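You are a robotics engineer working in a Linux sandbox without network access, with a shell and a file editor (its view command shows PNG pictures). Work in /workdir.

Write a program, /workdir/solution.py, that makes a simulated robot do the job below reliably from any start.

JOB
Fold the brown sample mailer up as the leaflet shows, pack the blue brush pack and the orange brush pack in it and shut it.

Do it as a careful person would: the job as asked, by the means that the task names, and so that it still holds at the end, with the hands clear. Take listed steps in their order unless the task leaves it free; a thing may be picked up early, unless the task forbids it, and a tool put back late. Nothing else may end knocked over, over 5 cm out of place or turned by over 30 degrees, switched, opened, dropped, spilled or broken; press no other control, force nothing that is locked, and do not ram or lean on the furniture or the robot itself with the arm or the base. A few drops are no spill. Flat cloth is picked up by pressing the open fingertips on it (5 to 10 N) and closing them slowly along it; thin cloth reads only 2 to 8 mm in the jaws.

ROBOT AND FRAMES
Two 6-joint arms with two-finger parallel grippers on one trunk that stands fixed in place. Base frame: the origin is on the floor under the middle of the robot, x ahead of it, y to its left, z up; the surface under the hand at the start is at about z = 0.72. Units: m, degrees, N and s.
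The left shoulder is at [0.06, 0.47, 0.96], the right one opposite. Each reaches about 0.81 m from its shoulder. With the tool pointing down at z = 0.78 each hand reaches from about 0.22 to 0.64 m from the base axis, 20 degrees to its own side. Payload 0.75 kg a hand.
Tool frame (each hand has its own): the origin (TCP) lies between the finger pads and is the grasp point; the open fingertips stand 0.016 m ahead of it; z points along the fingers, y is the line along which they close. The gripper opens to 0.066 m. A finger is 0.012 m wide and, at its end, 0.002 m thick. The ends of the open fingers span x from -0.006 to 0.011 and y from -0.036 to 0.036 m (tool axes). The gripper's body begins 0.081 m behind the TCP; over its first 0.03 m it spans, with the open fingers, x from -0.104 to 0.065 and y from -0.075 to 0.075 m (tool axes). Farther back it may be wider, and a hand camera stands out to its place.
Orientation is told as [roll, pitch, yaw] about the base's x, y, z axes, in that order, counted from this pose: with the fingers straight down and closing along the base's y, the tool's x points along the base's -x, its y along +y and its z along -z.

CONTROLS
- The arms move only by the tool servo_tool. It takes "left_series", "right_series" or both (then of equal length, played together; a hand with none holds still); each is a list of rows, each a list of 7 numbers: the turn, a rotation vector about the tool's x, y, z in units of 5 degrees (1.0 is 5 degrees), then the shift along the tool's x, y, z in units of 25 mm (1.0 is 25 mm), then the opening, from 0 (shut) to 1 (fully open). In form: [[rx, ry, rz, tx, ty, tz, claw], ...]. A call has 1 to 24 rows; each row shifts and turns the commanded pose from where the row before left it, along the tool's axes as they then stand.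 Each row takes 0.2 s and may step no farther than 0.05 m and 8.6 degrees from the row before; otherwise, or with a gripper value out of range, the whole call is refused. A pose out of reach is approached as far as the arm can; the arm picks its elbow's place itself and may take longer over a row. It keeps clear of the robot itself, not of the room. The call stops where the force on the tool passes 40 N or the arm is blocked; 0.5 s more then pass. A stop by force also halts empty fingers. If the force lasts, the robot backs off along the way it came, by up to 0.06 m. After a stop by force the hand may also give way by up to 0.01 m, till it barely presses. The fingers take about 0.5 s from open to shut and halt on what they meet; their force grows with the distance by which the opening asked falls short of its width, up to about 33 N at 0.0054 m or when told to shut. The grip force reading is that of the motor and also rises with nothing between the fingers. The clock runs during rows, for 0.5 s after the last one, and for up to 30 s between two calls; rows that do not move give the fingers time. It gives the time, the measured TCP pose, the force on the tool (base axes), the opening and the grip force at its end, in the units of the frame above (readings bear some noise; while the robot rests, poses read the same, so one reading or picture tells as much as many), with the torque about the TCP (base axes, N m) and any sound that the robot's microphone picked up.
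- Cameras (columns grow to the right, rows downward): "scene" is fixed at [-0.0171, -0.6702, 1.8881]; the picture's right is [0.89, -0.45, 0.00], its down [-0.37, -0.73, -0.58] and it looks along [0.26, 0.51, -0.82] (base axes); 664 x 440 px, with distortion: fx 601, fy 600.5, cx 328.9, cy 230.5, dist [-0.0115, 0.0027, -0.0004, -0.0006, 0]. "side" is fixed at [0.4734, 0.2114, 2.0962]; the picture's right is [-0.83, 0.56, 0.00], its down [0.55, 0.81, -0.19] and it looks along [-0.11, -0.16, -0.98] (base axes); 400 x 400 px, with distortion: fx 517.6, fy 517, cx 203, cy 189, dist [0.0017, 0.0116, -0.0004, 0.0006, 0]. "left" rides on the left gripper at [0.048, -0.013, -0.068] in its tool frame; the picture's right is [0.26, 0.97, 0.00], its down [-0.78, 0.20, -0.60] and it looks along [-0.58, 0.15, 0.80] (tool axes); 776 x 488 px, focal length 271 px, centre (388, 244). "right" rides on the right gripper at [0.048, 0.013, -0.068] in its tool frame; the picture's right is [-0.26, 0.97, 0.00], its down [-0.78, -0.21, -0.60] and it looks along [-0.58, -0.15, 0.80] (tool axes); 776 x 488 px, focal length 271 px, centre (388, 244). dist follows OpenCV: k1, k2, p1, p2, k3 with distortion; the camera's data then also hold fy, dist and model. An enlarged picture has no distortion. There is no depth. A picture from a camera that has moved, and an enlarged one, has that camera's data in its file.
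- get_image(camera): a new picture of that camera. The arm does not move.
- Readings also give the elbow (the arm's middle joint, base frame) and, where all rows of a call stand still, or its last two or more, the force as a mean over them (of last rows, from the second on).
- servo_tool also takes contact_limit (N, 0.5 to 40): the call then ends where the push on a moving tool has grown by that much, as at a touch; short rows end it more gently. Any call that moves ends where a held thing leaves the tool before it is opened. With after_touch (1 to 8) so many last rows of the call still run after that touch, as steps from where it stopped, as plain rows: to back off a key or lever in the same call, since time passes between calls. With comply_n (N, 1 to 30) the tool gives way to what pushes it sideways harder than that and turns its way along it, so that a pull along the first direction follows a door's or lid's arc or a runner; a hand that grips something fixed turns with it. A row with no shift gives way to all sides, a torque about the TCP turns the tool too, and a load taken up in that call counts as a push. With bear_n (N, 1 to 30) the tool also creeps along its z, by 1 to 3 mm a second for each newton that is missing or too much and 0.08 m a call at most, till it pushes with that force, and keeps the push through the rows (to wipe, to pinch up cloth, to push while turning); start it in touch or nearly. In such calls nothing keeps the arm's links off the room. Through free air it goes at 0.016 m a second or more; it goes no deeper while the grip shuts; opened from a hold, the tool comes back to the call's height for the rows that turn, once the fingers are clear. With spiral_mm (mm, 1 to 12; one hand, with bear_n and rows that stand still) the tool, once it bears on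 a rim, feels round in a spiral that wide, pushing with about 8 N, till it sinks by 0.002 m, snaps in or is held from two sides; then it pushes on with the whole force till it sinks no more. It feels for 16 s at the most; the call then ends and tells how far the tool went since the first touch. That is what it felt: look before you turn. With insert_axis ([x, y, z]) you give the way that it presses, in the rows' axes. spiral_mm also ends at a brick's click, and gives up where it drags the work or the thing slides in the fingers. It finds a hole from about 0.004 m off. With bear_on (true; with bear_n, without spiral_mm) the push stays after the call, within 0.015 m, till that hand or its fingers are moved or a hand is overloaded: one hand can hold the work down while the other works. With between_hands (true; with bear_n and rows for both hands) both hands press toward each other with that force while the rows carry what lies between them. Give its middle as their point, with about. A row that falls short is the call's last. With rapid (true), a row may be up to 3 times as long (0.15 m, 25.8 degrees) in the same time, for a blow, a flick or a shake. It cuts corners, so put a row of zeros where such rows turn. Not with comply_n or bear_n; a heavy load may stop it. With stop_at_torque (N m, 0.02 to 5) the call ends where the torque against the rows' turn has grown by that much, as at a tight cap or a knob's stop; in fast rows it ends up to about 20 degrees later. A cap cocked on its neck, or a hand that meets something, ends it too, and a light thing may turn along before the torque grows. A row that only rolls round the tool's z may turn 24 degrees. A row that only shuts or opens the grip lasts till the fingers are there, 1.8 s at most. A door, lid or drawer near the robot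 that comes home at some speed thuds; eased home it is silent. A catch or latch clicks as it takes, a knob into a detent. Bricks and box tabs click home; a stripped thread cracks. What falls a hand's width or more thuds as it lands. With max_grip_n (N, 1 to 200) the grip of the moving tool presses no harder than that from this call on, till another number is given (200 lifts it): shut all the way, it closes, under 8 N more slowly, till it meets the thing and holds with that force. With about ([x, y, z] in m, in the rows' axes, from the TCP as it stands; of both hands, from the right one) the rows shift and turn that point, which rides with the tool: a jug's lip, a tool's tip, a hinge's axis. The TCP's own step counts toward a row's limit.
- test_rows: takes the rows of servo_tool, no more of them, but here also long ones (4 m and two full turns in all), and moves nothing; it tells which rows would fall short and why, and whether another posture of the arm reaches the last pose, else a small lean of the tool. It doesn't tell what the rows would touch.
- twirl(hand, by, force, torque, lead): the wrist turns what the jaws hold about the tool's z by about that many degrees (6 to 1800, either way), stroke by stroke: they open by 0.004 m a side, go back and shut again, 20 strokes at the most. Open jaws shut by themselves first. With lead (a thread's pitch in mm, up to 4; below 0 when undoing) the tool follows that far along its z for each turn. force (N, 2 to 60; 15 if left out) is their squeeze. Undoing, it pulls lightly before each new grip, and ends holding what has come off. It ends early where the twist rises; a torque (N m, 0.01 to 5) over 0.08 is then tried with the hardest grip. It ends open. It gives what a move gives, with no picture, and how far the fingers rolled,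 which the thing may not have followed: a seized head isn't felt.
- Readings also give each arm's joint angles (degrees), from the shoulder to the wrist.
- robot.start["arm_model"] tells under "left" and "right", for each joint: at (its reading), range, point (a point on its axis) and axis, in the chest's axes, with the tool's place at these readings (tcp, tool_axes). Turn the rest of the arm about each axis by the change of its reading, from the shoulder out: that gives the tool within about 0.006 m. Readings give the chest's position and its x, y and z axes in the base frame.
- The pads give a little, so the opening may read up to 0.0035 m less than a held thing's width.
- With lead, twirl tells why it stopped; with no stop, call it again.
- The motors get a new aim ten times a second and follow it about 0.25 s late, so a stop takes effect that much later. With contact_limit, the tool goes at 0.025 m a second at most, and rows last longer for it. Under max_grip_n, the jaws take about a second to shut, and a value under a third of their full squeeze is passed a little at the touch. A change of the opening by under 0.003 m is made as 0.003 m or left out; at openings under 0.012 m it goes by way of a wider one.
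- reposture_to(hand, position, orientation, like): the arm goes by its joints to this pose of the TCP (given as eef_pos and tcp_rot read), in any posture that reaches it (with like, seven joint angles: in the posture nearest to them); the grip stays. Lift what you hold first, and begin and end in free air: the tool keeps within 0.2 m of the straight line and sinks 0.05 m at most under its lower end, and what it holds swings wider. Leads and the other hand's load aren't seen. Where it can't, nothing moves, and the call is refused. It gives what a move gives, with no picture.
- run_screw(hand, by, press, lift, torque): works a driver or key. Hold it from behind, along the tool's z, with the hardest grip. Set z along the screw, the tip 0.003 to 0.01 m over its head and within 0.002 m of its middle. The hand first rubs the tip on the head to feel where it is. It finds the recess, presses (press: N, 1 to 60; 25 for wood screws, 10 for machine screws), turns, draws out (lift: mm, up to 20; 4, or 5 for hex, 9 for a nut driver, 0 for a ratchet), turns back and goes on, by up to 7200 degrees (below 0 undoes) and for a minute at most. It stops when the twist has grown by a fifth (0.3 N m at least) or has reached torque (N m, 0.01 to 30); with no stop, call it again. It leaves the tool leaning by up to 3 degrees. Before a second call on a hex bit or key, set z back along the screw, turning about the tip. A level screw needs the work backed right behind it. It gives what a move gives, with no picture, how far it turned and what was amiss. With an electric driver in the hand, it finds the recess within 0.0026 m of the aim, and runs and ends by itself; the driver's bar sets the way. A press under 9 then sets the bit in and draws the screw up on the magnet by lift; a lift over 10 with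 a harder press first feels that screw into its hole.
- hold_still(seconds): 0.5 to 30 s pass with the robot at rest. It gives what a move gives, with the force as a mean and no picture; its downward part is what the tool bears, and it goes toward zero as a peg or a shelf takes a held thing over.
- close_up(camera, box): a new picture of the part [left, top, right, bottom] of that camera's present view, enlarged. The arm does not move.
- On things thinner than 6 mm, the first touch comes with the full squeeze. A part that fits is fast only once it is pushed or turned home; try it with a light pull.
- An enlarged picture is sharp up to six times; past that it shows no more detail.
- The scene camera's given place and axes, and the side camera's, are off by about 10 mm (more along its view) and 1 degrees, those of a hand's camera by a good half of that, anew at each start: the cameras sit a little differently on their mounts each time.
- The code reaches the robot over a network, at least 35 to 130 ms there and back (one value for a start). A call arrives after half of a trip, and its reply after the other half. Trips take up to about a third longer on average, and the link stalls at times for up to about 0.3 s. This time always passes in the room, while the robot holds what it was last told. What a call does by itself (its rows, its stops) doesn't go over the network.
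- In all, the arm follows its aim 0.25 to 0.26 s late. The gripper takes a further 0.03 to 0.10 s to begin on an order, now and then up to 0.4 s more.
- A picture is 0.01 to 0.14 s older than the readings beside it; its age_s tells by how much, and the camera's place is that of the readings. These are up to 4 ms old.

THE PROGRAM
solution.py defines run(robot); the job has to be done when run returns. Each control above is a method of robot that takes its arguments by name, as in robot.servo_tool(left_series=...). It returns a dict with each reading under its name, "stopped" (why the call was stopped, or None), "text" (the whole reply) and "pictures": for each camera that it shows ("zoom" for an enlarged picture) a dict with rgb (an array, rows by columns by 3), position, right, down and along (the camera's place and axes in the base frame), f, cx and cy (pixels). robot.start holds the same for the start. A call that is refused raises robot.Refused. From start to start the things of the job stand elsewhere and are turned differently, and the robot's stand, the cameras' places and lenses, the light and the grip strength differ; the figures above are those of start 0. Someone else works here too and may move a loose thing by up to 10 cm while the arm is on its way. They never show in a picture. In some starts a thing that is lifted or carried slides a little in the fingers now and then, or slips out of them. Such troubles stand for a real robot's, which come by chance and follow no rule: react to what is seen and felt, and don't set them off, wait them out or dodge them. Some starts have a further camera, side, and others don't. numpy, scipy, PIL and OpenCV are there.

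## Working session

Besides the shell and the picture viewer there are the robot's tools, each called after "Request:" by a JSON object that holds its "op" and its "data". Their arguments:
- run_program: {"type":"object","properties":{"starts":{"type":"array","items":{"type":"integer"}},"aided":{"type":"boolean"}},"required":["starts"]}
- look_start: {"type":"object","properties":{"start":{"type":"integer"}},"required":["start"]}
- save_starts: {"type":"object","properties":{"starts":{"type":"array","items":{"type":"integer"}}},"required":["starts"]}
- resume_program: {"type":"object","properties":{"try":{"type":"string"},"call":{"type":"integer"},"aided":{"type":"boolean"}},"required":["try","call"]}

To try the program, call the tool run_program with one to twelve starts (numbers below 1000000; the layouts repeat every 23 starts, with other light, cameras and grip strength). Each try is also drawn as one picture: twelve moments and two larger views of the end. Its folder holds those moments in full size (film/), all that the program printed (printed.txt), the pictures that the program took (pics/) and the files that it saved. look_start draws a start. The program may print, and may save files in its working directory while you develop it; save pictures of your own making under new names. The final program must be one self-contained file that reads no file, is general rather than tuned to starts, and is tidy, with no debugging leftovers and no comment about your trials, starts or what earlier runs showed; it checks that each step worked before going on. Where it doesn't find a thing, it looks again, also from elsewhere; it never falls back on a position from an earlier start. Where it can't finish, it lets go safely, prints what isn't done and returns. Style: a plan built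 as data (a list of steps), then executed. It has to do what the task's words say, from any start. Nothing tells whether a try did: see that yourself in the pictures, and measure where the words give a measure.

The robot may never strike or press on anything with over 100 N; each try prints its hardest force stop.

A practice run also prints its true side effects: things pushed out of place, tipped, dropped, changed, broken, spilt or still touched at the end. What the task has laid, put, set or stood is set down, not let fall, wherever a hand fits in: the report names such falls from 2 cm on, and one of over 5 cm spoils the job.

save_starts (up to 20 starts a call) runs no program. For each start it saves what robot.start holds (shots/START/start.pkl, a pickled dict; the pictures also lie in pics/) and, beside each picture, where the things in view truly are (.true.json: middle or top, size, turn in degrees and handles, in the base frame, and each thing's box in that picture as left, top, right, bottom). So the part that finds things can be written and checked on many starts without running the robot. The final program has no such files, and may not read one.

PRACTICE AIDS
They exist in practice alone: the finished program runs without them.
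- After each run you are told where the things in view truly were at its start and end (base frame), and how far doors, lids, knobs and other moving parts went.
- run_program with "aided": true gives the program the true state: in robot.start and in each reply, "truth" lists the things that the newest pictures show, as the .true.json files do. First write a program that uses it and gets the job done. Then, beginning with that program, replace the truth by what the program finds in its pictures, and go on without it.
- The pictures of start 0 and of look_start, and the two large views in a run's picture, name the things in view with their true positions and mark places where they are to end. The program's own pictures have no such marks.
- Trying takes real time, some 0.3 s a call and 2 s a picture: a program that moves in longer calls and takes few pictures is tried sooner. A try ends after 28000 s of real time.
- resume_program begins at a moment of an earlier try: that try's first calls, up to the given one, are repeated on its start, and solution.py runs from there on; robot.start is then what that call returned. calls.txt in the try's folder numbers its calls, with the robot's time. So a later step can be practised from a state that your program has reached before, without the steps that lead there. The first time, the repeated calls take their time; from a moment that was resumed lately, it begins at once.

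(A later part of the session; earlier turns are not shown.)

```bash
cd /workdir/dev; cat steps.py
```

```text
HOME={'left':np.array([5,-15,105.]),'right':np.array([30,-5,95.])}
def home(b,*hands):
    """take hands up and aside"""
    for h in hands:
        if abs(b.arm[h].qg[:3]-HOME[h]).max()>3: travel(b,h,np.r_[HOME[h],b.arm[h].qg[3:]])
def hover(b,h,goal,rise,back=0):
    """travel to a pose above a waypoint and behind it (mm)"""
    p,R,width,q=goal; travel(b,h,b.arm[h].joints(p-R[:,2]*back/1000+UPWARD*rise/1000,R,q),width)
def approach(b,h,goal,rise,back=0):
    """come down to a waypoint, once a mailer that no hand holds is seen to be in its place"""
    hover(b,h,goal,rise,back); p,R,width,_=goal
    if not b.holder: glance(b,h)
    b.move(h,[(p-R[:,2]*back/1000,R,width)]*(back>0)+[goal],step=0.02,free=True)
def leave(b,h,rise,back=0):
    """draw a hand back along its fingers, then up (mm)"""
    b.bear(h,0); b.move(h,[b.here(h,back=back)]*(back>0)+[b.here(h,(0,0,rise),back)],step=0.02)
def shut_jaws(way):
    """the same waypoints with the jaws told to shut"""
    return [(p,R,0,*q) for p,R,_,*q in way]
def outline(angles,below=0.035):
    """the cut edges near the table (m, mailer frame)"""
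    Rs,ts=panel_frames(angles); P=np.einsum('nij,nj->ni',Rs[S_PANEL],S_POINT)+ts[S_PANEL]
    return P[(S_HINGE<0)&(P[:,2]<below),:2]
def pose_of(b): return np.array([*b.c[:2],rv(b.M)[2]])
def set_pose(b,pose): b.M,b.c=turned(pose)
def tray_gap(b,P):
    """how far points keep from the tray"""
    q=(P-b.tray[:2])@ex([0,0,b.tray[2]])[:2,:2]
    return np.linalg.norm(np.maximum(abs(q)-[0.085,0.095],0),axis=1).min()
def find_place(b,P,best,scale,front,suits=lambda pose:True,apart=0.016):
    """a route for an outline to the clear place that is nearest to the best one for the arms"""
    start=pose_of(b); floor=np.array(PANELS['floor'][3])/1000; gap=min(apart-0.001,tray_gap(b,placed(P,start))-0.002)
    grid=np.stack(np.meshgrid(np.arange(0.29,0.47,0.005),np.arange(-0.04,0.36,0.01),np.arange(-40,21,2)),-1).reshape(-1,3)
    for goal in grid[np.argsort((((grid-best)/scale)**2).sum(1))]*[1,1,RAD]:
        Q=placed(P,goal)
        if min(Q[:,0].min(),goal[0]-front*np.cos(goal[2]))>0.178 and Q[:,0].max()<b.span[1]+0.003 and placed(floor,goal)[:,0].min()>b.span[0]-0.015 and tray_gap(b,Q)>apart and tray_gap(b,placed(P*0.5,goal))>0 and suits(goal): break
    else: raise Short('no place for the mailer')
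    for y in np.arange(goal[1],0.4,0.01):
        via=np.array([goal[0],y,goal[2]])
        if all(tray_gap(b,placed(P,start+(via-start)*u))>gap for u in np.linspace(0,1,15)): break
    return [p+(q-p)*u for p,q in ((start,via),(via,goal)) for u in np.arange(1,7)/6 if np.abs(q-p).max()>1e-3]
def carry(b,h,route,force=2):
    """slide the held mailer along a route"""
    p,R=b.arm[h].goal; p,R=(p-b.c)@b.M,b.M.T@R; b.target=route[-1] if route else pose_of(b); b.bear(h,force)
    if route: b.move(h,[(c+M@p,M@R,0) for M,c in map(turned,route)],step=0.015,ang=3)
    set_pose(b,b.target); b.note('carried to %s'%(pose_of(b)*[1,1,57.3]).round(3),h)
def arrived(b):
    """whether the mailer was seen where it was carried to"""
    return b.target is not None and (abs(pose_of(b)-b.target)<np.array([0.02,0.025,8*RAD])*(1+0.3*b.attempt)).all()
def note_room(b):
    """take the strip of table that the flat blank spans as the room to work in; the leaflet stands behind it"""
    x=placed(outline({}),pose_of(b))[:,0]; b.span=x.min(),x.max()+0.008; b.leaflet=x.max()+0.015,b.c[1]
def find_blank(b):
    """look over the table with either hand till the flat mailer is seen"""
    seen=[]; middle=b.c
    for h,aside in (('left',0),('right',-0.1),('left',0.15),('right',-0.3)):
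        seen.append(gaze(b,h,patch(middle+[0,aside,0],(0.18,0.26)),(0.4,0.46,0.52),seen)); view=seen[-1]
        pose,match,share=locate(view,view.brown,OUTLINES,TABLE,middle+[0,aside,0],0.22,np.arange(-60,61,3)*RAD,0.006); b.note('   blank %s %.2f %.2f'%((pose*[1,1,57.3]).round(3),match,share))
        if match>0.7 and share>0.4: set_pose(b,pose); return note_room(b)
        home(b,h)
    raise Short('the flat mailer is not to be seen')
def survey(b):
    """find the flat mailer and the tray, and calibrate both arms on the mailer"""
    b.ang=dict.fromkeys(HINGES,0); b.seen=None; b.tray=np.array([0.47,-0.2,0]); b.leaflet=0.52,0.2; set_pose(b,(0.38,0.2,0))
    for h,a in b.arm.items(): a.cal=np.zeros(12); a.shots=[]; a.cast=None; b.swing(h,np.r_[HOME[h],0,90,45]); b.jaws(h,66)
    find_blank(b)
    for h in HANDS: gather(b,h,7); note_room(b); home(b,h)
    locate_tray(b); home(b,'right'); gather(b,'left',1); note_room(b); b.compare()
    if shots_apart(b)>6+2*b.attempt: raise Short('the pictures of the mailer disagree')
    b.seen=state_of(b)
def astride(b,hinge,out,r,roll,width,z=0,most=8):
    """a station with one fingertip at a hinge and the hand rolled away from the panel"""
    hinge,out=np.array([*hinge,0.]),np.array([*out,0.])
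    return leaned(b,hinge+out*r+UPWARD*(2.7+2*sin(max(roll,0))+z),UPWARD*cos(roll)-out*sin(roll),-out*cos(roll)-UPWARD*sin(roll),width,dict.fromkeys(('front','fearL','fearR'),0),most=most,scale=8)
def unbite(b,h):
    """slip the jaws off a panel that they have squeezed up"""
    a=b.arm[h]; a.goal=a.pose; a.qg=a.q.copy(); a.claw=max(0,a.width-2); b.bear(h,0)
    b.move(h,[b.here(h,(0,0,2)),b.here(h,(0,0,5)),b.here(h,(0,0,9),0,min(66,a.claw+9)),b.here(h,(0,0,14),8,66),b.here(h,(0,0,18),22,66)]); b.note('let go',h)
def lever(b,h,hinge,out,length,top=48,most=8):
    """stand one fingertip behind a flat panel's hinge, squeeze its free edge with the other and roll the hand"""
    r=-2.5; wide=length+4-r; lean=-np.degrees(2.5/wide); at=lambda *v:astride(b,hinge,out,r,*v,most=most)
    way=steer(b,h,[at(lean,wide,5),at(lean,wide,-0.5)]+[at(a,length-r-1) for a in np.linspace(0,top,5)[1:]],rigid=True)
    approach(b,h,way[0],60); b.settle(h); b.move(h,way[1:2],step=0.002)
    b.press(h,(0,0,-20),1); b.note('pressed',h); b.jaws(h,0,18); b.note('bite',h)
    b.move(h,shut_jaws(way[2:]),step=0.004,ang=2,resume=False); b.note('rolled',h); b.wait(2); unbite(b,h)
def crimp(b,h,hinge,route):
    """close the jaws astride the lifted front wall till it stands pinched between them"""
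    a=b.arm[h]; out=(-1,0); wide=min(66,62.4*cos(b.ang['front'])+10); at=lambda *v:astride(b,hinge,out,-2,*v)
    way=steer(b,h,[at(0,wide,z) for z in (35,5)]+[at(roll,wide) for roll in range(0,41,10)]+carried(b,at(0,0),route[2::3])+carried(b,at(42,0),route[-1:]),rigid=True)
    approach(b,h,way[0],40); b.move(h,way[1:2],free=True); b.settle(h); b.move(h,way[2:3],step=0.002); b.press(h,(0,0,-8),1); b.note('pressed',h)
    def opened(w,width): p,R=w[:2]; return p-R[:,1]*np.sign(R[:,1]@b.M@[*out,0])*(wide-width)/2000,R,width
    for w in way[2:7]:
        was=np.inf
        while a.width<was-2.5:
            was=a.width; b.move(h,[opened(w,max(0,was-6.5))],step=0.004,ang=3,resume=False,max_grip_n=25); b.note('crimp',h)
            if a.width<6: b.jaws(h,0,30); b.move(h,[opened(way[2],0)]); return True
    b.wait(2); unbite(b,h); return False
def nudge(b,h,far):
    """push the flat blank away from the robot by its thumb notch"""
    at=lambda X,z:leaned(b,np.array([X,0,z]),np.array([sin(24),0,cos(24)]),np.array([0,1.,0]),0,{},most=8)
    way=steer(b,h,[at(-115,8),at(-115,1),at(-109+far,1)],rigid=True)
    approach(b,h,way[0],60); b.settle(h,0.002); b.move(h,way[1:2],step=0.003); b.press(h,(0,0,-3),1); b.note('down',h)
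    b.move(h,[b.here(h,(6+far,0,0))],step=0.004); b.note('nudged',h); b.move(h,[b.here(h,(-3,0,4))]); leave(b,h,60); b.c=b.c+b.M[:,0]*far/1000; look(b,h)
def front_wall(b,h):
    """lever the front wall off the table, pinch it upright, slide the blank clear by it and crease it"""
    hinge=-51.5,-42 if pose_of(b)[2]>0 else 42; notch=(-51.5,0),(-1,0); at=lambda *v:astride(b,hinge,(-1,0),*v)
    for _ in range(3):
        lack=max(0.181-(p[:,None]+BODY@R.transpose(0,2,1))[...,0].min(1).max() for p,R,*_ in (astride(b,*notch,-2.5,-2.5,60),at(-2,0,66)))
        if lack>0: nudge(b,h,min(1000*lack+4,18))
    b.span=b.span[0],max(b.span[1],placed(outline({}),pose_of(b))[:,0].max()); route=lambda:find_place(b,outline({'front':85}),(0.335,0.18,-2),(0.02,0.03,4),0.145)
    for _ in range(6):
        if b.ang['front']<14: lever(b,h,*notch,53.5,most=16)
        elif crimp(b,h,hinge,route()): break
        leave(b,h,50); b.ang['front']=max(b.ang['front'],24); look(b,h,'front')
    else: raise Short('the front wall does not come up')
    b.note('pinched',h,az=90,el=10); carry(b,h,route(),1); b.bear(h,6); b.c=b.c+b.M[:,0]*(b.finger(h,(1,0,0))[0]+50.2)/1000
    way=steer(b,h,[at(*v) for v in ((-2,0,3),(-2,0,50),(-4,0,56,6),(-19,0,66,6),(-19,0,66),(-19,0,40),(-19,10,26),(-19,26,21),(-19,44,11))],holding=True)
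    b.move(h,way[:2]); b.bear(h,0); b.move(h,way[2:5],step=0.006); b.press(h,(0,0,-10),1)
    b.move(h,way[5:],step=0.006,ang=3,max_grip_n=28); b.note('over',h,az=90,el=10); b.wait(4)
    b.move(h,way[:4:-1]); b.note('off',h); leave(b,h,110); b.ang['front']=80; look(b,h,'front',views=2)
def pin(b,h):
    """pin the blank to the table by its right flap"""
    approach(b,h,(*b.tip((20,-203,9),(0.2,-0.55,0.8),(0,1,0)),np.array([50,40,90,0,60,0])),90); b.settle(h,0.002)
    b.move(h,[b.here(h,(0,0,-4))],step=0.003); b.press(h,(0,0,-12))
def lift_ear(b,h):
    """lever a back ear off the table, as a handle for the back wall"""
    lever(b,h,(80,90),(0,1),48,44); leave(b,h,100); b.ang['bearL']=24; look(b,h,'bearL')
def flipped(h,w):
    """a waypoint with the joint angles of the flipped wrist"""
    q=ik(h,*w[:2],True)
    if q is None: raise Short('out of reach for the %s arm'%h)
    return *w,q
def raise_back(b,h):
    """take the lifted ear and swing the back wall up by it"""
    out=(1,0,0); fork=lambda a,d,z,up,w=66:b.on('bearL',{'bearL':a},(97,90+d,z),(sin(15),cos(15)*cos(up),cos(15)*sin(up)),out,w,(0,0,-1))
    approach(b,h,flipped(h,fork(15,68,-9,28)),90); b.settle(h); b.note('before',h)
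    b.move(h,[fork(18,36,-6,26),fork(32,34,-3,14),fork(46,30,-1.5,0),fork(46,16,-1.5,0),fork(46,16,-1.5,0,14)],step=0.006)
    b.jaws(h,0,28); b.note('ear gripped',h); b.bear(h,2)
    roll=lambda th:b.on('bearL',{'back':th,'bearL':np.interp(th,[0,45,85],[46,33,0])},(97,106,0),(sin(15),cos(15),0),out)
    if b.arm[h].width>1.2: b.move(h,[roll(th) for th in np.linspace(0,104,15)[1:]]); b.note('roll',h); b.wait(2); b.move(h,[roll(th) for th in (90,80,70,60)]); b.ang.update(back=52,bearL=12)
    b.bear(h,0); b.jaws(h,40); b.note('rest',h); leave(b,h,60,40); look(b,h,'back','bearL')
def press_back(b,h):
    """take the back wall by its edge and press it far over, so that it springs back to upright"""
    out=(1,0,0); under=(0,0,-1); deep=lambda th,y=81,w=0:b.on('back',{'back':th},(105,y,0),(sin(25),cos(25),0),out,w); start=b.ang['back']
    approach(b,h,flipped(h,deep(start,150,44)),40); b.move(h,[deep(start,81,44)]); b.jaws(h,0,28); b.note('wall gripped',h)
    if not 1<b.arm[h].width<7: raise Short('the back wall is not in the jaws')
    b.bear(h,2); b.move(h,[deep(th) for th in np.linspace(start,120,9)[1:]]); b.note('roll',h,az=90,el=30)
    def push(th,r,u):
        lag=u*(th-112); n=np.array([-sin(lag),0,-cos(lag)]); along=np.array([cos(lag),0,-sin(lag)])
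        return b.on('back',{'back':th},(51.5+r,81,-1.35),along*sin(25+5*u)+np.array([0,cos(25),0])+n*0.15*u,along,3+u*47,under)
    b.move(h,[push(122,54,0.5),push(124,54,1)],step=0.003); b.note('open',h,az=90,el=5)
    b.move(h,[push(130,53,1),push(136,51,1),push(141,50,1)],step=0.004); b.note('push',h)
    b.press(h,b.M@[-4,0,-17]); b.note('pressed',h,az=90,el=5); b.wait(5); b.bear(h,0)
    back=lambda th:b.on('back',{'back':th},(98,81,-1.35),(sin(25),cos(25),-0.1),out,50,under)
    b.arm[h].claw=55; b.move(h,[(*w[:2],55) for w in (push(126,48,1),back(112),back(100),back(88),back(75))]); b.note('off',h)
    leave(b,h,90,80); b.ang.update(back=82,bearL=0,bearR=-4); look(b,h,'back','lid','front',views=2)
def front_grip(b,h,angle,width):
    """a station for holding the front wall near its end"""
    s=SIDE[h]; leans=[(t,m) for t in range(4,37,8) for m in (s,-s)]; a=max(angle,84)
    ways=[b.tip(point('front',{'front':angle},(-95.5-0.45*max(t-20,0),s*(56-0.25*max(t-20,0)),0)),(-cos(t)*cos(a),s*sin(t),cos(t)*sin(a)),(0,m,0),width) for t,m in leans]
    return np.array([w[0] for w in ways]),np.array([w[1] for w in ways]),width,{'front':0},(),np.array([((t-20)/10)**2+4*(m!=s) for t,m in leans])
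def tipped(b,p,R):
    """what poses become when the mailer is tipped up about its back edge"""
    edge=b.c+b.M@[0.0515,0,0]; turn=ex(b.M[:,1]*18*RAD)
    return edge+(p-edge)@turn.T,turn@R
def reaches(b,h,stations,pose):
    """whether one of the stations' poses serves at all of them with the mailer at this place"""
    return np.min([room(b,h,*carried(b,station,[pose])[0][:2])[1] for station in stations],axis=0).max()>4
def both_reach(b):
    """a test of whether either hand can hold the front wall with the mailer at a place"""
    grips={h:[front_grip(b,h,74,30),front_grip(b,h,88,0)] for h in HANDS}
    return lambda pose:all(reaches(b,h,[*grip,tipped(b,*grip[1][:2])],pose) for h,grip in grips.items())
def take_front(b,h,route=()):
    """hold the mailer by its front wall, clear of where it and the lid's flaps will go"""
    grip=front_grip(b,h,88,0); end=route[-1] if route else pose_of(b)
    later=[(*grip[:3],{'front':0,'lid':6,'tuck':112 if b.ang['tuck']<50 else 70},(),0)] if len(b.latched)==2 else carried(b,grip,route[2::3])+carried(b,tipped(b,*grip[:2]),[end])
    way=steer(b,h,[front_grip(b,h,b.ang['front'],30),grip]+later,rigid=True)
    approach(b,h,way[0],60,30); b.jaws(h,0); b.note('front gripped',h)
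    if not 1<b.arm[h].width<7: raise Short('the front wall is not in the jaws')
    b.bear(h,2); b.move(h,way[1:2]); b.ang['front']=88; b.holder=h
def take_side(b,h):
    """hold the mailer by a finished side wall, leaning away from the lid"""
    s=SIDE[h]; body=np.array([-sin(30),0,cos(30)]); at=lambda width,back=0:leaned(b,np.array([-14,s*(90+width/2),46])+body*back,body,np.array([0,s,0]),width,dict.fromkeys(chain(h)+[k+'ear'+h[0].upper() for k in 'fb'],0),most=16,step=4)
    way=steer(b,h,[at(30,45),at(30),at(10)],rigid=True)
    approach(b,h,way[0],30,20); b.move(h,way[1:2]); b.jaws(h,0,20); b.note('side gripped',h,az=200)
    if not 5<b.arm[h].width<17: raise Short('the side wall is not in the jaws')
def bear_down(b,h):
    """press the held mailer on the table"""
    b.bear(h,10); b.move(h,[b.here(h)])
def holding_hand(b): return b.holder if b.holder in HANDS else 'right'
def let_go(b):
    """end the hold on the mailer"""
    h=holding_hand(b); b.bear(h,0)
    if b.holder=='pin': leave(b,h,90)
    else: b.move(h,[b.here(h,width=30)]); leave(b,h,80,65 if b.holder=='side' else 40)
    if b.holder in HANDS and not b.latched: b.ang['front']=84
    home(b,h); b.holder=None
def hold_by(b,holder):
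    """change over to this way of holding the mailer: by a hand on the front wall, pinned flat, by the right side, or not at all"""
    if b.holder and (b.holder!=holder or holder!='pin' and b.arm[holding_hand(b)].width<0.8): let_go(b)
< truncated lines 201-252 >
...1]@b.M[:,1]*s); pivot=p+(y*4-R[:,2]*14)/1000; foot=b.c+b.M[:,1]*s*0.095
    def about(at,t,p,R): turn=ex(b.M[:,0]*s*t*RAD); return at+turn@(p-at),turn@R
    for t in (12,18,20):
        leant=about(pivot,t,p-y*(30*sin(max(t-6,0)))/2000,R); options=[about(foot,-tip,*leant) for tip in range(t+1)]
        tip=int(np.argmax(room_near(b,h,*map(np.array,zip(*options)),a.qg)[1][:t+1]>3)); b.jaws(h,0,18)
        if tip: b.bear(g,0)
        b.move(h,[(*options[tip],0)],step=0.004,ang=3,other=tip and [(*about(foot,-tip,*level),0)]); b.fine('wrung %d'%tip,h); b.jaws(h,a.width+6); b.fine('eased',h)
        if tip: b.bear(g,10); b.move(h,[(p,R,a.claw)],other=[(*level,0)])
        if 'click' in b.heard: break
        b.move(h,[(p,R,16)])
    b.move(h,[(p,R,32)])
def roll_wall(b,h):
    """roll the wall top and the inner wall over the ears, between the jaws"""
    s=SIDE[h]; X=4; finger=lambda *v:flap_finger(b,h,*v); on=lambda *v:on_flap(h,*v,X=X); jaws=lambda *v:wall_jaws(b,h,*v)
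    if b.ang['back']<84.5 or b.attempt or not b.latched: square(b,h)
    def pinch(bend,d,low,outer=90,slack=0):
        top=min(90,0.8*bend); y,z=(on(163+d,90,top,bend-top)-[0,s*94.6,low])[1:]; return jaws(low,np.degrees(np.arctan2(z,-s*y)),np.hypot(y,z)+slack,outer)
    outer,top,inner=[b.ang[k] for k in chain(h)]; fresh=top+inner<60
    if fresh:
        enter=[finger(-1,(X,s*250,35),36,32),finger(1,(X,s*205,58),36,32)]+[finger(1,on(192,*A),up,w) for A,up,w in (((48,3,2),32,36),((70,6,4),27,42),((88,12,8),22,46))]
        enter+=[pinch(*w) for w in ((45,30,52),(68,31,50),(90,32,44))]
    else: enter=[pinch(105,34,41,a,slack) for a,slack in ((outer-12,26),(outer,16),(72,8))]
    way=steer(b,h,enter+[pinch(*w) for w in ((105,34,41),(120,37,37),(135,41,31),(148,46,26))]+[jaws(21,-6,w) for w in (28,20,14,8)]); b.heard=''
    approach(b,h,way[0],*((70,10) if fresh else (30,40))); b.note('before',h)
    for part in (way[1:-8],way[-8:-3],way[-3:]): b.move(h,part,step=0.008,max_grip_n=200); b.fine('roll',h)
    wring(b,h); leave(b,h,50,50); b.note('side done',h,az=200)
    b.ang.update(zip(chain(h),(90,82,98) if 'click' in b.heard else (52,38,70))); look(b,h,*chain(h))
def latched(b,h):
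    """whether a side wall was seen to stand rolled in"""
    outer,top,inner=[b.ang[k] for k in chain(h)]
    if outer>80 and top+inner>155: b.latched.add(h); b.ang.update(zip(chain(h),(90,82,98)))
    return h in b.latched
Load=namedtuple('Load','corners way_back')
def boxed(b,name):
    """the corners of a pack as last seen (mm, mailer frame)"""
    return (pack_corners(b.packs[name])-b.c)@b.M*1000
def packed(b,name):
    """whether a pack was seen to lie inside, clear of where the wings and the tuck flap go"""
    if name not in b.packs: return False
    P=boxed(b,name)
    return (abs(P)<[58,90,58]).all() and abs(P[:,1].mean())<9+b.attempt and P[:,0].min()>-44-b.attempt
def pack_way(b,h,pack,place,lean,tilts):
    """the waypoints that take a pack to a place (mm, mailer frame), far end first and with the hand leaning away from the lid"""
    M=upright(pack.axes); wide=2*pack.half[0]
    ways=[(M@ex([0,0,end*np.pi]),attitude(np.array([0,-sin(t),cos(t)]),np.array([0,m,0.])),ex([0,side*RAD,0]),ex([-tilt*RAD,0,0])@ex([0,-lean*RAD,0]),np.array([0,y,pack.half[2]-11]),((t-30)/18)**2+(side/4)**2+((tilt-tilts[0])/3)**2+(y/50)**2)
          for end in (0,1) for t in range(6,55,8) for m in (1,-1) for side in (0,7,-7,14,-14) for tilt in tilts for y in (-42,-20)]
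    E,R,S,T,grip,dislike=map(np.array,zip(*ways)); turn=lambda R,P:np.einsum('nij,nj->ni',R,P); low=abs(T[:,2])@pack.half
    pick=lambda rise,width:(pack.centre+turn(E,grip+UPWARD*(rise+abs(S[:,2,:1])*wide/4)-S@R@[4,0,16])/1000,E@S@R,width,{},(),dislike*(rise==0))
    put=lambda P:(b.c+(turn(T,grip-R@[4,0,16])+P+UPWARD*low[:,None])@b.M.T/1000,b.M@T@R,wide+6,{},(),0)
    aside=put((-20,-250,80)); lifted=pick(50 if (pack.centre-b.c)@b.M[:,1]<-0.15 else 95,wide)
    return steer(b,h,[pick(0,wide+20),lifted,(aside[0],*lifted[1:]),aside]+[put(np.add(place,over)) for over in ((-20,0,85),(-4,0,55),0)],keep=1200,rigid=True,turn=180)
def stopover(b):
    """a free place on the table between the hands (mm, mailer frame)"""
    places=block(range(-80,121,10),range(-420,-199,10),(1,)); room=block((-35,0,35),np.linspace(-75,75,7),(0,))
    for place in places[np.argsort(np.linalg.norm(places-[-20,-250,0],axis=1))]:
        if tray_gap(b,placed((place+room)[:,:2]/1000,pose_of(b)))>0.012: return place
    raise Short('no free place on the table')
def two_tips(b,P,width):
    """a station for both fingertips, side by side along the packs, round a point inside the mailer"""
    return leaned(b,P+np.array([0,width/2,0]),np.array([-sin(12),0,cos(12)]),np.array([0,1.,0]),width,{},most=20,step=4)
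def drag_pack(b,h,name):
    """draw a pack away from the walls with two fingertips on its top"""
    P=boxed(b,name); top=P[np.argsort(P[:,2])[4:]].mean(0); shift=np.array([max(0,-35-P[:,0].min()),-top[1],0]); del b.packs[name]; top[0]=np.clip(top[0],-18,22)
    way=steer(b,h,[two_tips(b,Q,30) for Q in ((top[0]-10,top[1],78),top+UPWARD*4,top+shift)],rigid=True)
    approach(b,h,way[0],40); b.move(h,way[1:2]); b.press(h,(0,0,-4)); b.move(h,[b.here(h,shift*(1+5/max(np.linalg.norm(shift),5)))],step=0.003); b.note('dragged',h,az=180,el=70); leave(b,h,40,60)
def carry_pack(b,h,name,X,lean):
    """pick a pack up and set it down in the mailer or, where no grip serves at both ends, on the table nearer to it"""
    a=b.arm[h]; pack=b.packs.pop(name); wide=2*pack.half[0]
    try: way=pack_way(b,h,pack,(X,2,4),lean,(12,16))
    except Short: way=pack_way(b,h,pack,stopover(b),0,(0,))
    hover(b,h,way[0],60); b.want(name); worth,near=fit_pack(b,[snap(b,h)],name,pack); b.found(name,near,worth); turn=upright(near.axes)@upright(pack.axes).T
    if worth<0.3 or np.linalg.norm((near.centre-pack.centre)[:2])>0.012 or turn[0,0]<cos(10): raise Short('the %s has been moved'%name)
    way[:2]=[(np.r_[near.centre[:2],pack.centre[2]]+turn@(p-pack.centre),turn@R,*rest) for p,R,*rest in way[:2]]
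    b.move(h,way[:1],step=0.015,free=True); b.jaws(h,0,18); b.note('pack gripped',h); p,R=a.pose; corners=(pack_corners(near)-p)@R
    for i,w in enumerate(way[1:],1):
        if not wide-6<a.width<wide+6: raise Short('the %s is not in the jaws'%name)
        b.load=Load(corners,shut_jaws(way[i-1::-1]))
        if i==len(way)-2: glance(b,h)
        b.move(h,shut_jaws([w]),step=0.008 if i==len(way)-1 else 0.02,ang=7,resume=False)
    b.note('pack down',h,az=-90,el=10); b.load=None; b.send({h:[(a.qc,width) for width in wide+np.array([-3,1,5,8])]})
    b.move(h,[b.here(h,(0,0,25)),b.here(h,(-10,0,90))]); b.note('pack in',h,az=180,el=70)
def pack_in(b,h,name,X,lean):
    """bring a pack to its place in the mailer, wherever it lies"""
    look(b,h,'back','lid'); pack=locate_pack(b,h,name,b.packs[name].centre if name in b.packs else b.tray)
    if packed(b,name): return
    if over_floor(b,pack): home(b,h); h=OTHER[h]; drag_pack(b,h,name)
    else: carry_pack(b,h,name,X,lean)
    look(b,h); locate_pack(b,h,name,b.c)
def at_back(b,name):
    """whether a pack was seen to leave room for another in front of it"""
    return name in b.packs and boxed(b,name)[:,0].min()>8-3*b.attempt
def push_back(b,h,name):
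    """push a pack against the back wall with two fingertips"""
    if name not in b.packs or b.attempt: locate_pack(b,h,name,b.c)
    if at_back(b,name): return
    P=boxed(b,name); face=max(P[:,0].min(),-14); del b.packs[name]; at=lambda X,z:two_tips(b,(X,P[:,1].mean(),z),44)
    way=steer(b,h,[at(face-12,72),at(face-11,40),at(face-10,13)]+[at(X,13) for X in np.linspace(face-6,7,3)]+[at(0,20),at(-8,75)],turn=20)
    approach(b,h,way[0],40); b.move(h,way[1:6],step=0.006); b.note('pushed',h,az=90,el=20); b.move(h,way[6:]); leave(b,h,30); look(b,h); locate_pack(b,h,name,b.c)
def beside(b,h,panel,A,P,width,finger,leans,best,pushed=()):
    """a station for a hand that comes from the side with its jaws across a panel of the lid"""
    s=SIDE[h]; options=[(t,m) for t in leans for m in (1,-1)]; turn=panel_frames(A)[0][NAMES.index(panel)]
    ways=[b.tip(P,turn@(sin(t),s*cos(t),0),turn@(m*cos(t),-m*s*sin(t),0),width,None if finger is None else turn@(0,0,finger)) for t,m in options]
    return np.array([w[0] for w in ways]),np.array([w[1] for w in ways]),width,A,pushed,np.array([((t-best)/20)**2 for t,m in options])
def fold_tuck(b,h):
    """take the tuck flap by its edge and bend it over"""
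    s=SIDE[h]; back,lid,start=[b.ang[k] for k in ('back','lid','tuck')]
    def at(a,width=0,Y=60):
        A={'back':back,'tuck':a,'lid':lid+np.interp(a-start,[0,30],[0,4])}; station=beside(b,h,'tuck',A,point('tuck',A,(242,s*Y,0)),width,None,range(-16,49,8),8)
        return (*station[:3],{**A,'tuck':a+180},(),station[5])
    way=steer(b,h,[at(start,36,100),at(start,36)]+[at(a) for a in np.linspace(start,112,7)[1:]]+[at(66),at(66,30),at(66,30,100)],rigid=True)
    approach(b,h,way[0],30,20); b.move(h,way[1:2]); b.jaws(h,0,30); b.note('flap gripped',h,az=200)
    b.move(h,way[2:8],step=0.008,ang=6); b.note('flap folded',h,az=200); b.wait(3); b.move(h,way[8:],ang=6); leave(b,h,30,20); b.note('flap done',h); b.ang['tuck']=63; look(b,h,'tuck','lid')
def fold_wing(b,h):
    """push a wing in with one finger and squeeze it against the lid with the other behind"""
    s=SIDE[h]; name='wing'+h[0].upper(); back,lid,start=[b.ang[k] for k in ('back','lid',name)]
    def at(a,width=66,gap=0,out=0,give=0):
        A={'back':back,name:a,'lid':lid+give}; return beside(b,h,'lid',A,point(name,A,(172,s*(124+out),-2.5-gap)),width,1,range(-8,41,8),16,[name])
    push=[at(a,give=np.interp(a-start,[0,20,70,110],[0,6,6,0])*(start<60)) for a in np.linspace(start,128,7)]
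    way=steer(b,h,[at(start,gap=16,out=30),at(start,gap=14)]+push+[at(160,15.5-1.5*b.attempt),at(120),at(90),at(90,gap=25)],rigid=True)
    approach(b,h,way[0],30,20); b.move(h,way[1:9]); b.note('wing in',h,az=90*s,el=60); b.move(h,way[9:10],step=0.005,max_grip_n=200); b.note('wing over',h,az=90*s,el=60); b.wait(5)
    b.move(h,way[10:],step=0.015); leave(b,h,30,40); b.note('wing done',h); b.ang[name]=93; look(b,h,name,'lid')
def shut_lid(b,h):
    """take the lid and its flap between the fingers, bring them down with the flap inside the front wall, and press them home"""
    s=SIDE[h]; look(b,h,'lid','tuck'); lid,flap=b.ang['lid']+b.ang['back']-90,b.ang['tuck']
    def vee(lid,flap,gap=0,width=None,roll=0):
        A={'back':b.ang['back'],'lid':lid+90-b.ang['back'],'tuck':flap}; rear,front=point('lid',A,(182.1,s*45,-1.35)),point('tuck',A,(246.1,s*45,-1.35))
        across=ex([0,roll*RAD,0])@unit(rear-front); up=np.cross(across,[0,1.,0])
        return leaned(b,rear+up*gap,unit(up+[0,s,0]),across,width or np.linalg.norm(rear-front),A,['lid','tuck'],scale=30)
    fold=[vee(a,np.interp(a,[lid,max(44,lid+1)],[flap,114])) for a in np.linspace(lid,66,8)]
    way=steer(b,h,[vee(lid,flap,25,66),vee(lid,flap,3,66)]+fold+[vee(68,100,0,50,10),vee(76,96,0,66,25),vee(84,92,0,66,36),vee(90,90,0,66,45)])
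    approach(b,h,way[0],30,20); b.move(h,way[1:3]); b.note('vee',h,az=90*s,el=5)
    for i,k in ((3,6),(6,8),(8,10),(10,12),(12,14)): b.move(h,way[i:k],step=0.007,max_grip_n=200); b.note('shut%d'%k,h,az=-90*s,el=5)
    b.press(h,(0,0,-6),2); b.note('pressed',h); b.wait(5); leave(b,h,60); b.note('shut',h,az=200); b.ang.update(lid=90,tuck=90); look(b,h,'lid','tuck',views=2); b.note('later',h)
def back_off(b):
    """set a held pack back, open both hands and lift them clear"""
    for a in b.arm.values(): a.goal=a.pose; a.qg=a.q.copy(); a.cmd=a.rp,a.rR; a.qc=a.q.copy(); a.bear=np.zeros(3)
    acts=[lambda:b.move('right',b.load.way_back,step=0.015,ang=7,resume=False)] if b.load and b.arm['right'].width>10 else []
    for h in sorted(HANDS,key=lambda h:h==holding_hand(b)):
        low=b.arm[h].goal[0][2]<TABLE+0.25; acts+=[lambda h=h:b.jaws(h,min(66,b.arm[h].width+24))]
        acts+=[lambda h=h:b.move(h,[b.here(h,back=40)]),lambda h=h:b.move(h,[b.here(h,(0,0,60))])]*int(low)+[lambda h=h:home(b,h)]
    for act in acts:
        try: act()
        except (Short,b.r.Refused) as why: print('  while backing off:',why)
    b.holder=b.load=None
Step=namedtuple('Step','what act args holder hinges done')
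def past(**angles):
    """a check that hinges were seen beyond these angles"""
    return lambda b:all(b.ang[k]>a for k,a in angles.items())
def ear_steps(h):
    ears={wall:wall[0]+'ear'+h[0].upper() for wall in ('back','front')}
    return [Step('turn the %s %s ear in'%(h,wall),turn_ear,(h,wall),OTHER[h],[ear],past(**{ear:84})) for wall,ear in ears.items()]
def raise_step(h): return Step('raise the %s outer wall'%h,raise_wall,(h,),OTHER[h],chain(h),past(**{chain(h)[0]:32}))
def roll_step(h): return Step('roll the %s wall in'%h,roll_wall,(h,),OTHER[h],chain(h),lambda b:latched(b,h))
def pack_step(name,X,lean): return Step('pack the '+name,pack_in,('right',name,X,lean),None,(),lambda b:packed(b,name))
PLAN=[Step('find the mailer and the tray',survey,(),None,(),lambda b:b.seen is not None),
 Step('fold the front wall up',front_wall,('left',),None,['front'],past(front=70)),
 Step('lift a back ear',lift_ear,('left',),'pin',['bearL'],past(bearL=14)),
 Step('raise the back wall',raise_back,('left',),'pin',['back','bearL'],past(back=35)),
 Step('crease the back wall',press_back,('left',),'pin',['back'],past(back=72)),
 Step('bring the mailer near',bring_near,('left',),None,(),arrived),
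 *ear_steps('right'),*ear_steps('left'),raise_step('left'),roll_step('left'),raise_step('right'),
 Step('draw the mailer near',draw_near,('left',),'left',(),arrived),roll_step('right'),
 Step('make room for packing',make_room,('left',),'left',(),arrived),
 pack_step(PACKS[0],6,24),Step('push the %s to the back'%PACKS[0],push_back,('left',PACKS[0]),None,(),lambda b:at_back(b,PACKS[0])),pack_step(PACKS[1],-11,12),
 Step('fold the tuck flap',fold_tuck,('right',),'left',['tuck'],past(tuck=50)),
 Step('fold the right wing',fold_wing,('right',),'left',['wingR'],past(wingR=86)),
 Step('fold the left wing',fold_wing,('left',),'side',['wingL'],past(wingL=86)),
 Step('shut the lid',shut_lid,('left',),None,['lid','tuck'],past(lid=82,tuck=75))]
def attempt(b,step):
    """do one step till its check is met; after a mishap, back off and look again first"""
    b.target=None
    for b.attempt in range(5):
        try:
            if b.astray:
                back_off(b)
                if b.seen is not None: look(b,HANDS[1-b.attempt%2],*step.hinges,views=2)
                b.astray=False
                if step.done(b): return True
            hold_by(b,step.holder)
            if step.args and not step.holder: home(b,OTHER[step.args[0]])
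            step.act(b,*step.args)
            if step.done(b): return True
            print('  not yet')
        except Exception as why:
            b.failed(why); print('  stopped:',why); b.astray=True
    return False
```

```bash
cd /workdir/dev; sed -n 198,256p steps.py; cat main.py
```

```text
def hold_by(b,holder):
    """change over to this way of holding the mailer: by a hand on the front wall, pinned flat, by the right side, or not at all"""
    if b.holder and (b.holder!=holder or holder!='pin' and b.arm[holding_hand(b)].width<0.8): let_go(b)
    if b.holder==holder: return
    h=holder if holder in HANDS else 'right'; home(b,OTHER[h])
    if holder=='pin': pin(b,h); b.holder=holder; return
    look(b,h,'front'); (take_side if holder=='side' else take_front)(b,h); b.holder=holder; bear_down(b,h); look(b,OTHER[h],'back')
def bring_near(b,h):
    """carry the mailer to where both hands reach its ears"""
    route=find_place(b,outline(b.ang),(0.345,0.12,0),(0.03,0.03,8),0.14,both_reach(b)); take_front(b,h,route); carry(b,h,route); bear_down(b,h); look(b,OTHER[h],'back','bearR')
def turn_ear(b,h,wall):
    """push an ear in with the fingertips, far past square, and let it come back"""
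    s=SIDE[h]; e=1 if wall=='back' else -1; panel=wall[0]+'ear'+h[0].upper(); start=b.ang[panel]
    def at(a,gap=0,rise=0):
        A={wall:np.interp(a,[0,50,95,150],[b.ang[wall],88,88,73 if wall=='back' else 88]),panel:a,'sway':(-10,0,9)}
        return poke(b,point(panel,A,(e*74,s*np.interp(a,[60,110],[120,129]),-4.5-gap))+UPWARD*rise,A,[panel])
    way=steer(b,h,[poke(b,np.array([e*80,s*158,48]),{},[panel]),at(start,12,4)]+[at(a) for a in np.linspace(start,157+4*min(b.attempt,2),9)]+[at(a) for a in (130,105,86)]+[at(86,14,4),poke(b,np.array([e*15,s*140,55]),{panel:86},[panel])])
    approach(b,h,way[0],60); b.note('start',h)
    b.move(h,way[1:11],step=0.012,ang=6); b.note('ear in',h,az=90*s,el=50,half=0.17); b.wait(4)
    b.move(h,way[11:],step=0.02,ang=7); leave(b,h,55); b.note('ear done',h); b.ang[panel]=91; look(b,h,panel,wall)
def chain(h): return [k+h[0].upper() for k in ('outer','top','inner')]
def on_flap(h,r,*angles,X=6): return point(chain(h)[2],dict(zip(chain(h),angles)),(X,SIDE[h]*r,-1.35))
def flap_finger(b,h,which,P,up,width):
    """a station for the upper (1) or lower (-1) finger of a hand that comes from the side"""
    s=SIDE[h]; return leaned(b,np.array(P,float),np.array([0,s*cos(up),sin(up)]),which*np.array([0,-s*sin(up),cos(up)]),width,dict.fromkeys(chain(h),0),most=32)
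def raise_wall(b,h):
    """tip the mailer with the holding hand, get a finger under the side flap and lift the outer wall"""
    s=SIDE[h]; g=OTHER[h]; finger=lambda *v:flap_finger(b,h,-1,*v); level=b.arm[g].goal
    enter=[finger((-24,s*y,z),45,66) for y,z in ((241,13),(208,11))]
    rise=[finger(on_flap(h,r,*A),up,66) for r,A,up in ((172,(12,1,1),42),(168,(30,2,1),38),(170,(50,3,2),32),(174,(72,4,3),28),(180,(90,9,6),26))]
    way=steer(b,h,enter+rise+[finger((6,s*y,z),up,66) for y,z,up in ((150,68,26),(215,60,30),(240,75,34))])
    b.bear(g,0); b.move(g,[(*tipped(b,*level),0)]); approach(b,h,way[0],50,10); b.note('before',h)
    b.move(h,way[1:2],step=0.008); b.note('in',h); b.bear(g,10); b.move(g,[(*level,0)])
    b.move(h,way[2:7],step=0.008); b.note('up',h); b.wait(2); b.move(h,way[7:],step=0.016); leave(b,h,70); b.note('raised',h); b.ang[chain(h)[0]]=47; look(b,h,chain(h)[0])
def draw_near(b,h):
    """carry the mailer, its flap raised, to where the other hand reaches its side wall well"""
    grips=both_reach(b); last=[wall_jaws(b,OTHER[h],21,-6,8,most=20)]; P=np.vstack([outline(b.ang,0.008),block(np.linspace(-0.05,0.05,11),(-0.096,),(0,))[:,:2]])
    carry(b,h,find_place(b,P,(0.34,0.05,4),(0.02,0.04,8),0.14,lambda pose:reaches(b,OTHER[h],last,pose) and grips(pose),0.008)); bear_down(b,h); look(b,OTHER[h],'back')
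def make_room(b,h):
    """carry the mailer to where the tray is clear of its lid"""
    carry(b,h,find_place(b,outline(b.ang,0.008),(0.345,0.155,3),(0.02,0.03,6),0.14,both_reach(b),0.008)); bear_down(b,h); look(b,OTHER[h],'back','lid')
def square(b,h):
    """push the back wall upright by the lid and let it come back slowly, so that its ears lie low"""
    s=SIDE[h]; start=b.ang['back']+b.ang['lid']
    def at(a,gap=0,out=0): A={'back':min(a-b.ang['lid'],91),'lid':max(a-91,b.ang['lid'])}; return poke(b,point('lid',A,(208,s*(68+out),-3-gap)),A,['lid','tuck','wing'+h[0].upper()])
    way=steer(b,h,[at(start,22,25),at(start,14),at(90),at(99),at(90),at(80),at(80,10,25)],rigid=True)
    approach(b,h,way[0],40,20); b.move(h,way[1:4],step=0.012); b.note('pushed',h,az=90,el=10); b.wait(1)
    b.move(h,way[4:6],step=0.005); b.move(h,way[6:]); leave(b,h,40,20); b.ang['back']=84; look(b,h,'back')
def wall_jaws(b,h,low,lean,width,outer=90,most=36):
    """a station with the outer fingertip on the outer wall and the jaws across the rolled wall"""
    s=SIDE[h]; n=h[0].upper(); P=point('outer'+n,{'outer'+n:outer},(4,s*(92+low),-1.35+min(0,lean)*0.2)); lean+=90-outer
    return leaned(b,P,np.array([0,s*sin(lean),cos(lean)]),np.array([0,s*cos(lean),-sin(lean)]),width,dict.fromkeys(chain(h)+['fear'+n,'bear'+n],0),most=most,step=4,pivot=20)
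def wring(b,h):
    """pinch the double wall and lean the hand inward, which shears the inner wall down till its tab clicks"""
    s=SIDE[h]; g=OTHER[h]; b.jaws(h,12); a=b.arm[h]; p,R=a.goal; level=b.arm[g].goal; y=R[:,1]*np.sign(R[:,1]@b.M[:,1]*s); pivot=p+(y*4-R[:,2]*14)/1000; foot=b.c+b.M[:,1]*s*0.095
    def about(at,t,p,R): turn=ex(b.M[:,0]*s*t*RAD); return at+turn@(p-at),turn@R
    for t in (12,18,20):
        leant=about(pivot,t,p-y*(30*sin(max(t-6,0)))/2000,R); options=[about(foot,-tip,*leant) for tip in range(t+1)]
        tip=int(np.argmax(room_near(b,h,*map(np.array,zip(*options)),a.qg)[1][:t+1]>3)); b.jaws(h,0,18)
def run(robot):
    """carry the plan out, step by step"""
    b=Rig(robot)
    for i,step in enumerate(PLAN):
        print(step.what)
        if not attempt(b,step):
            print('Not done:','; '.join(step.what for step in PLAN[i:])); return back_off(b)
    try: home(b,*HANDS)
    except (Short,robot.Refused): back_off(b)
    print('The mailer is packed and shut.')
```

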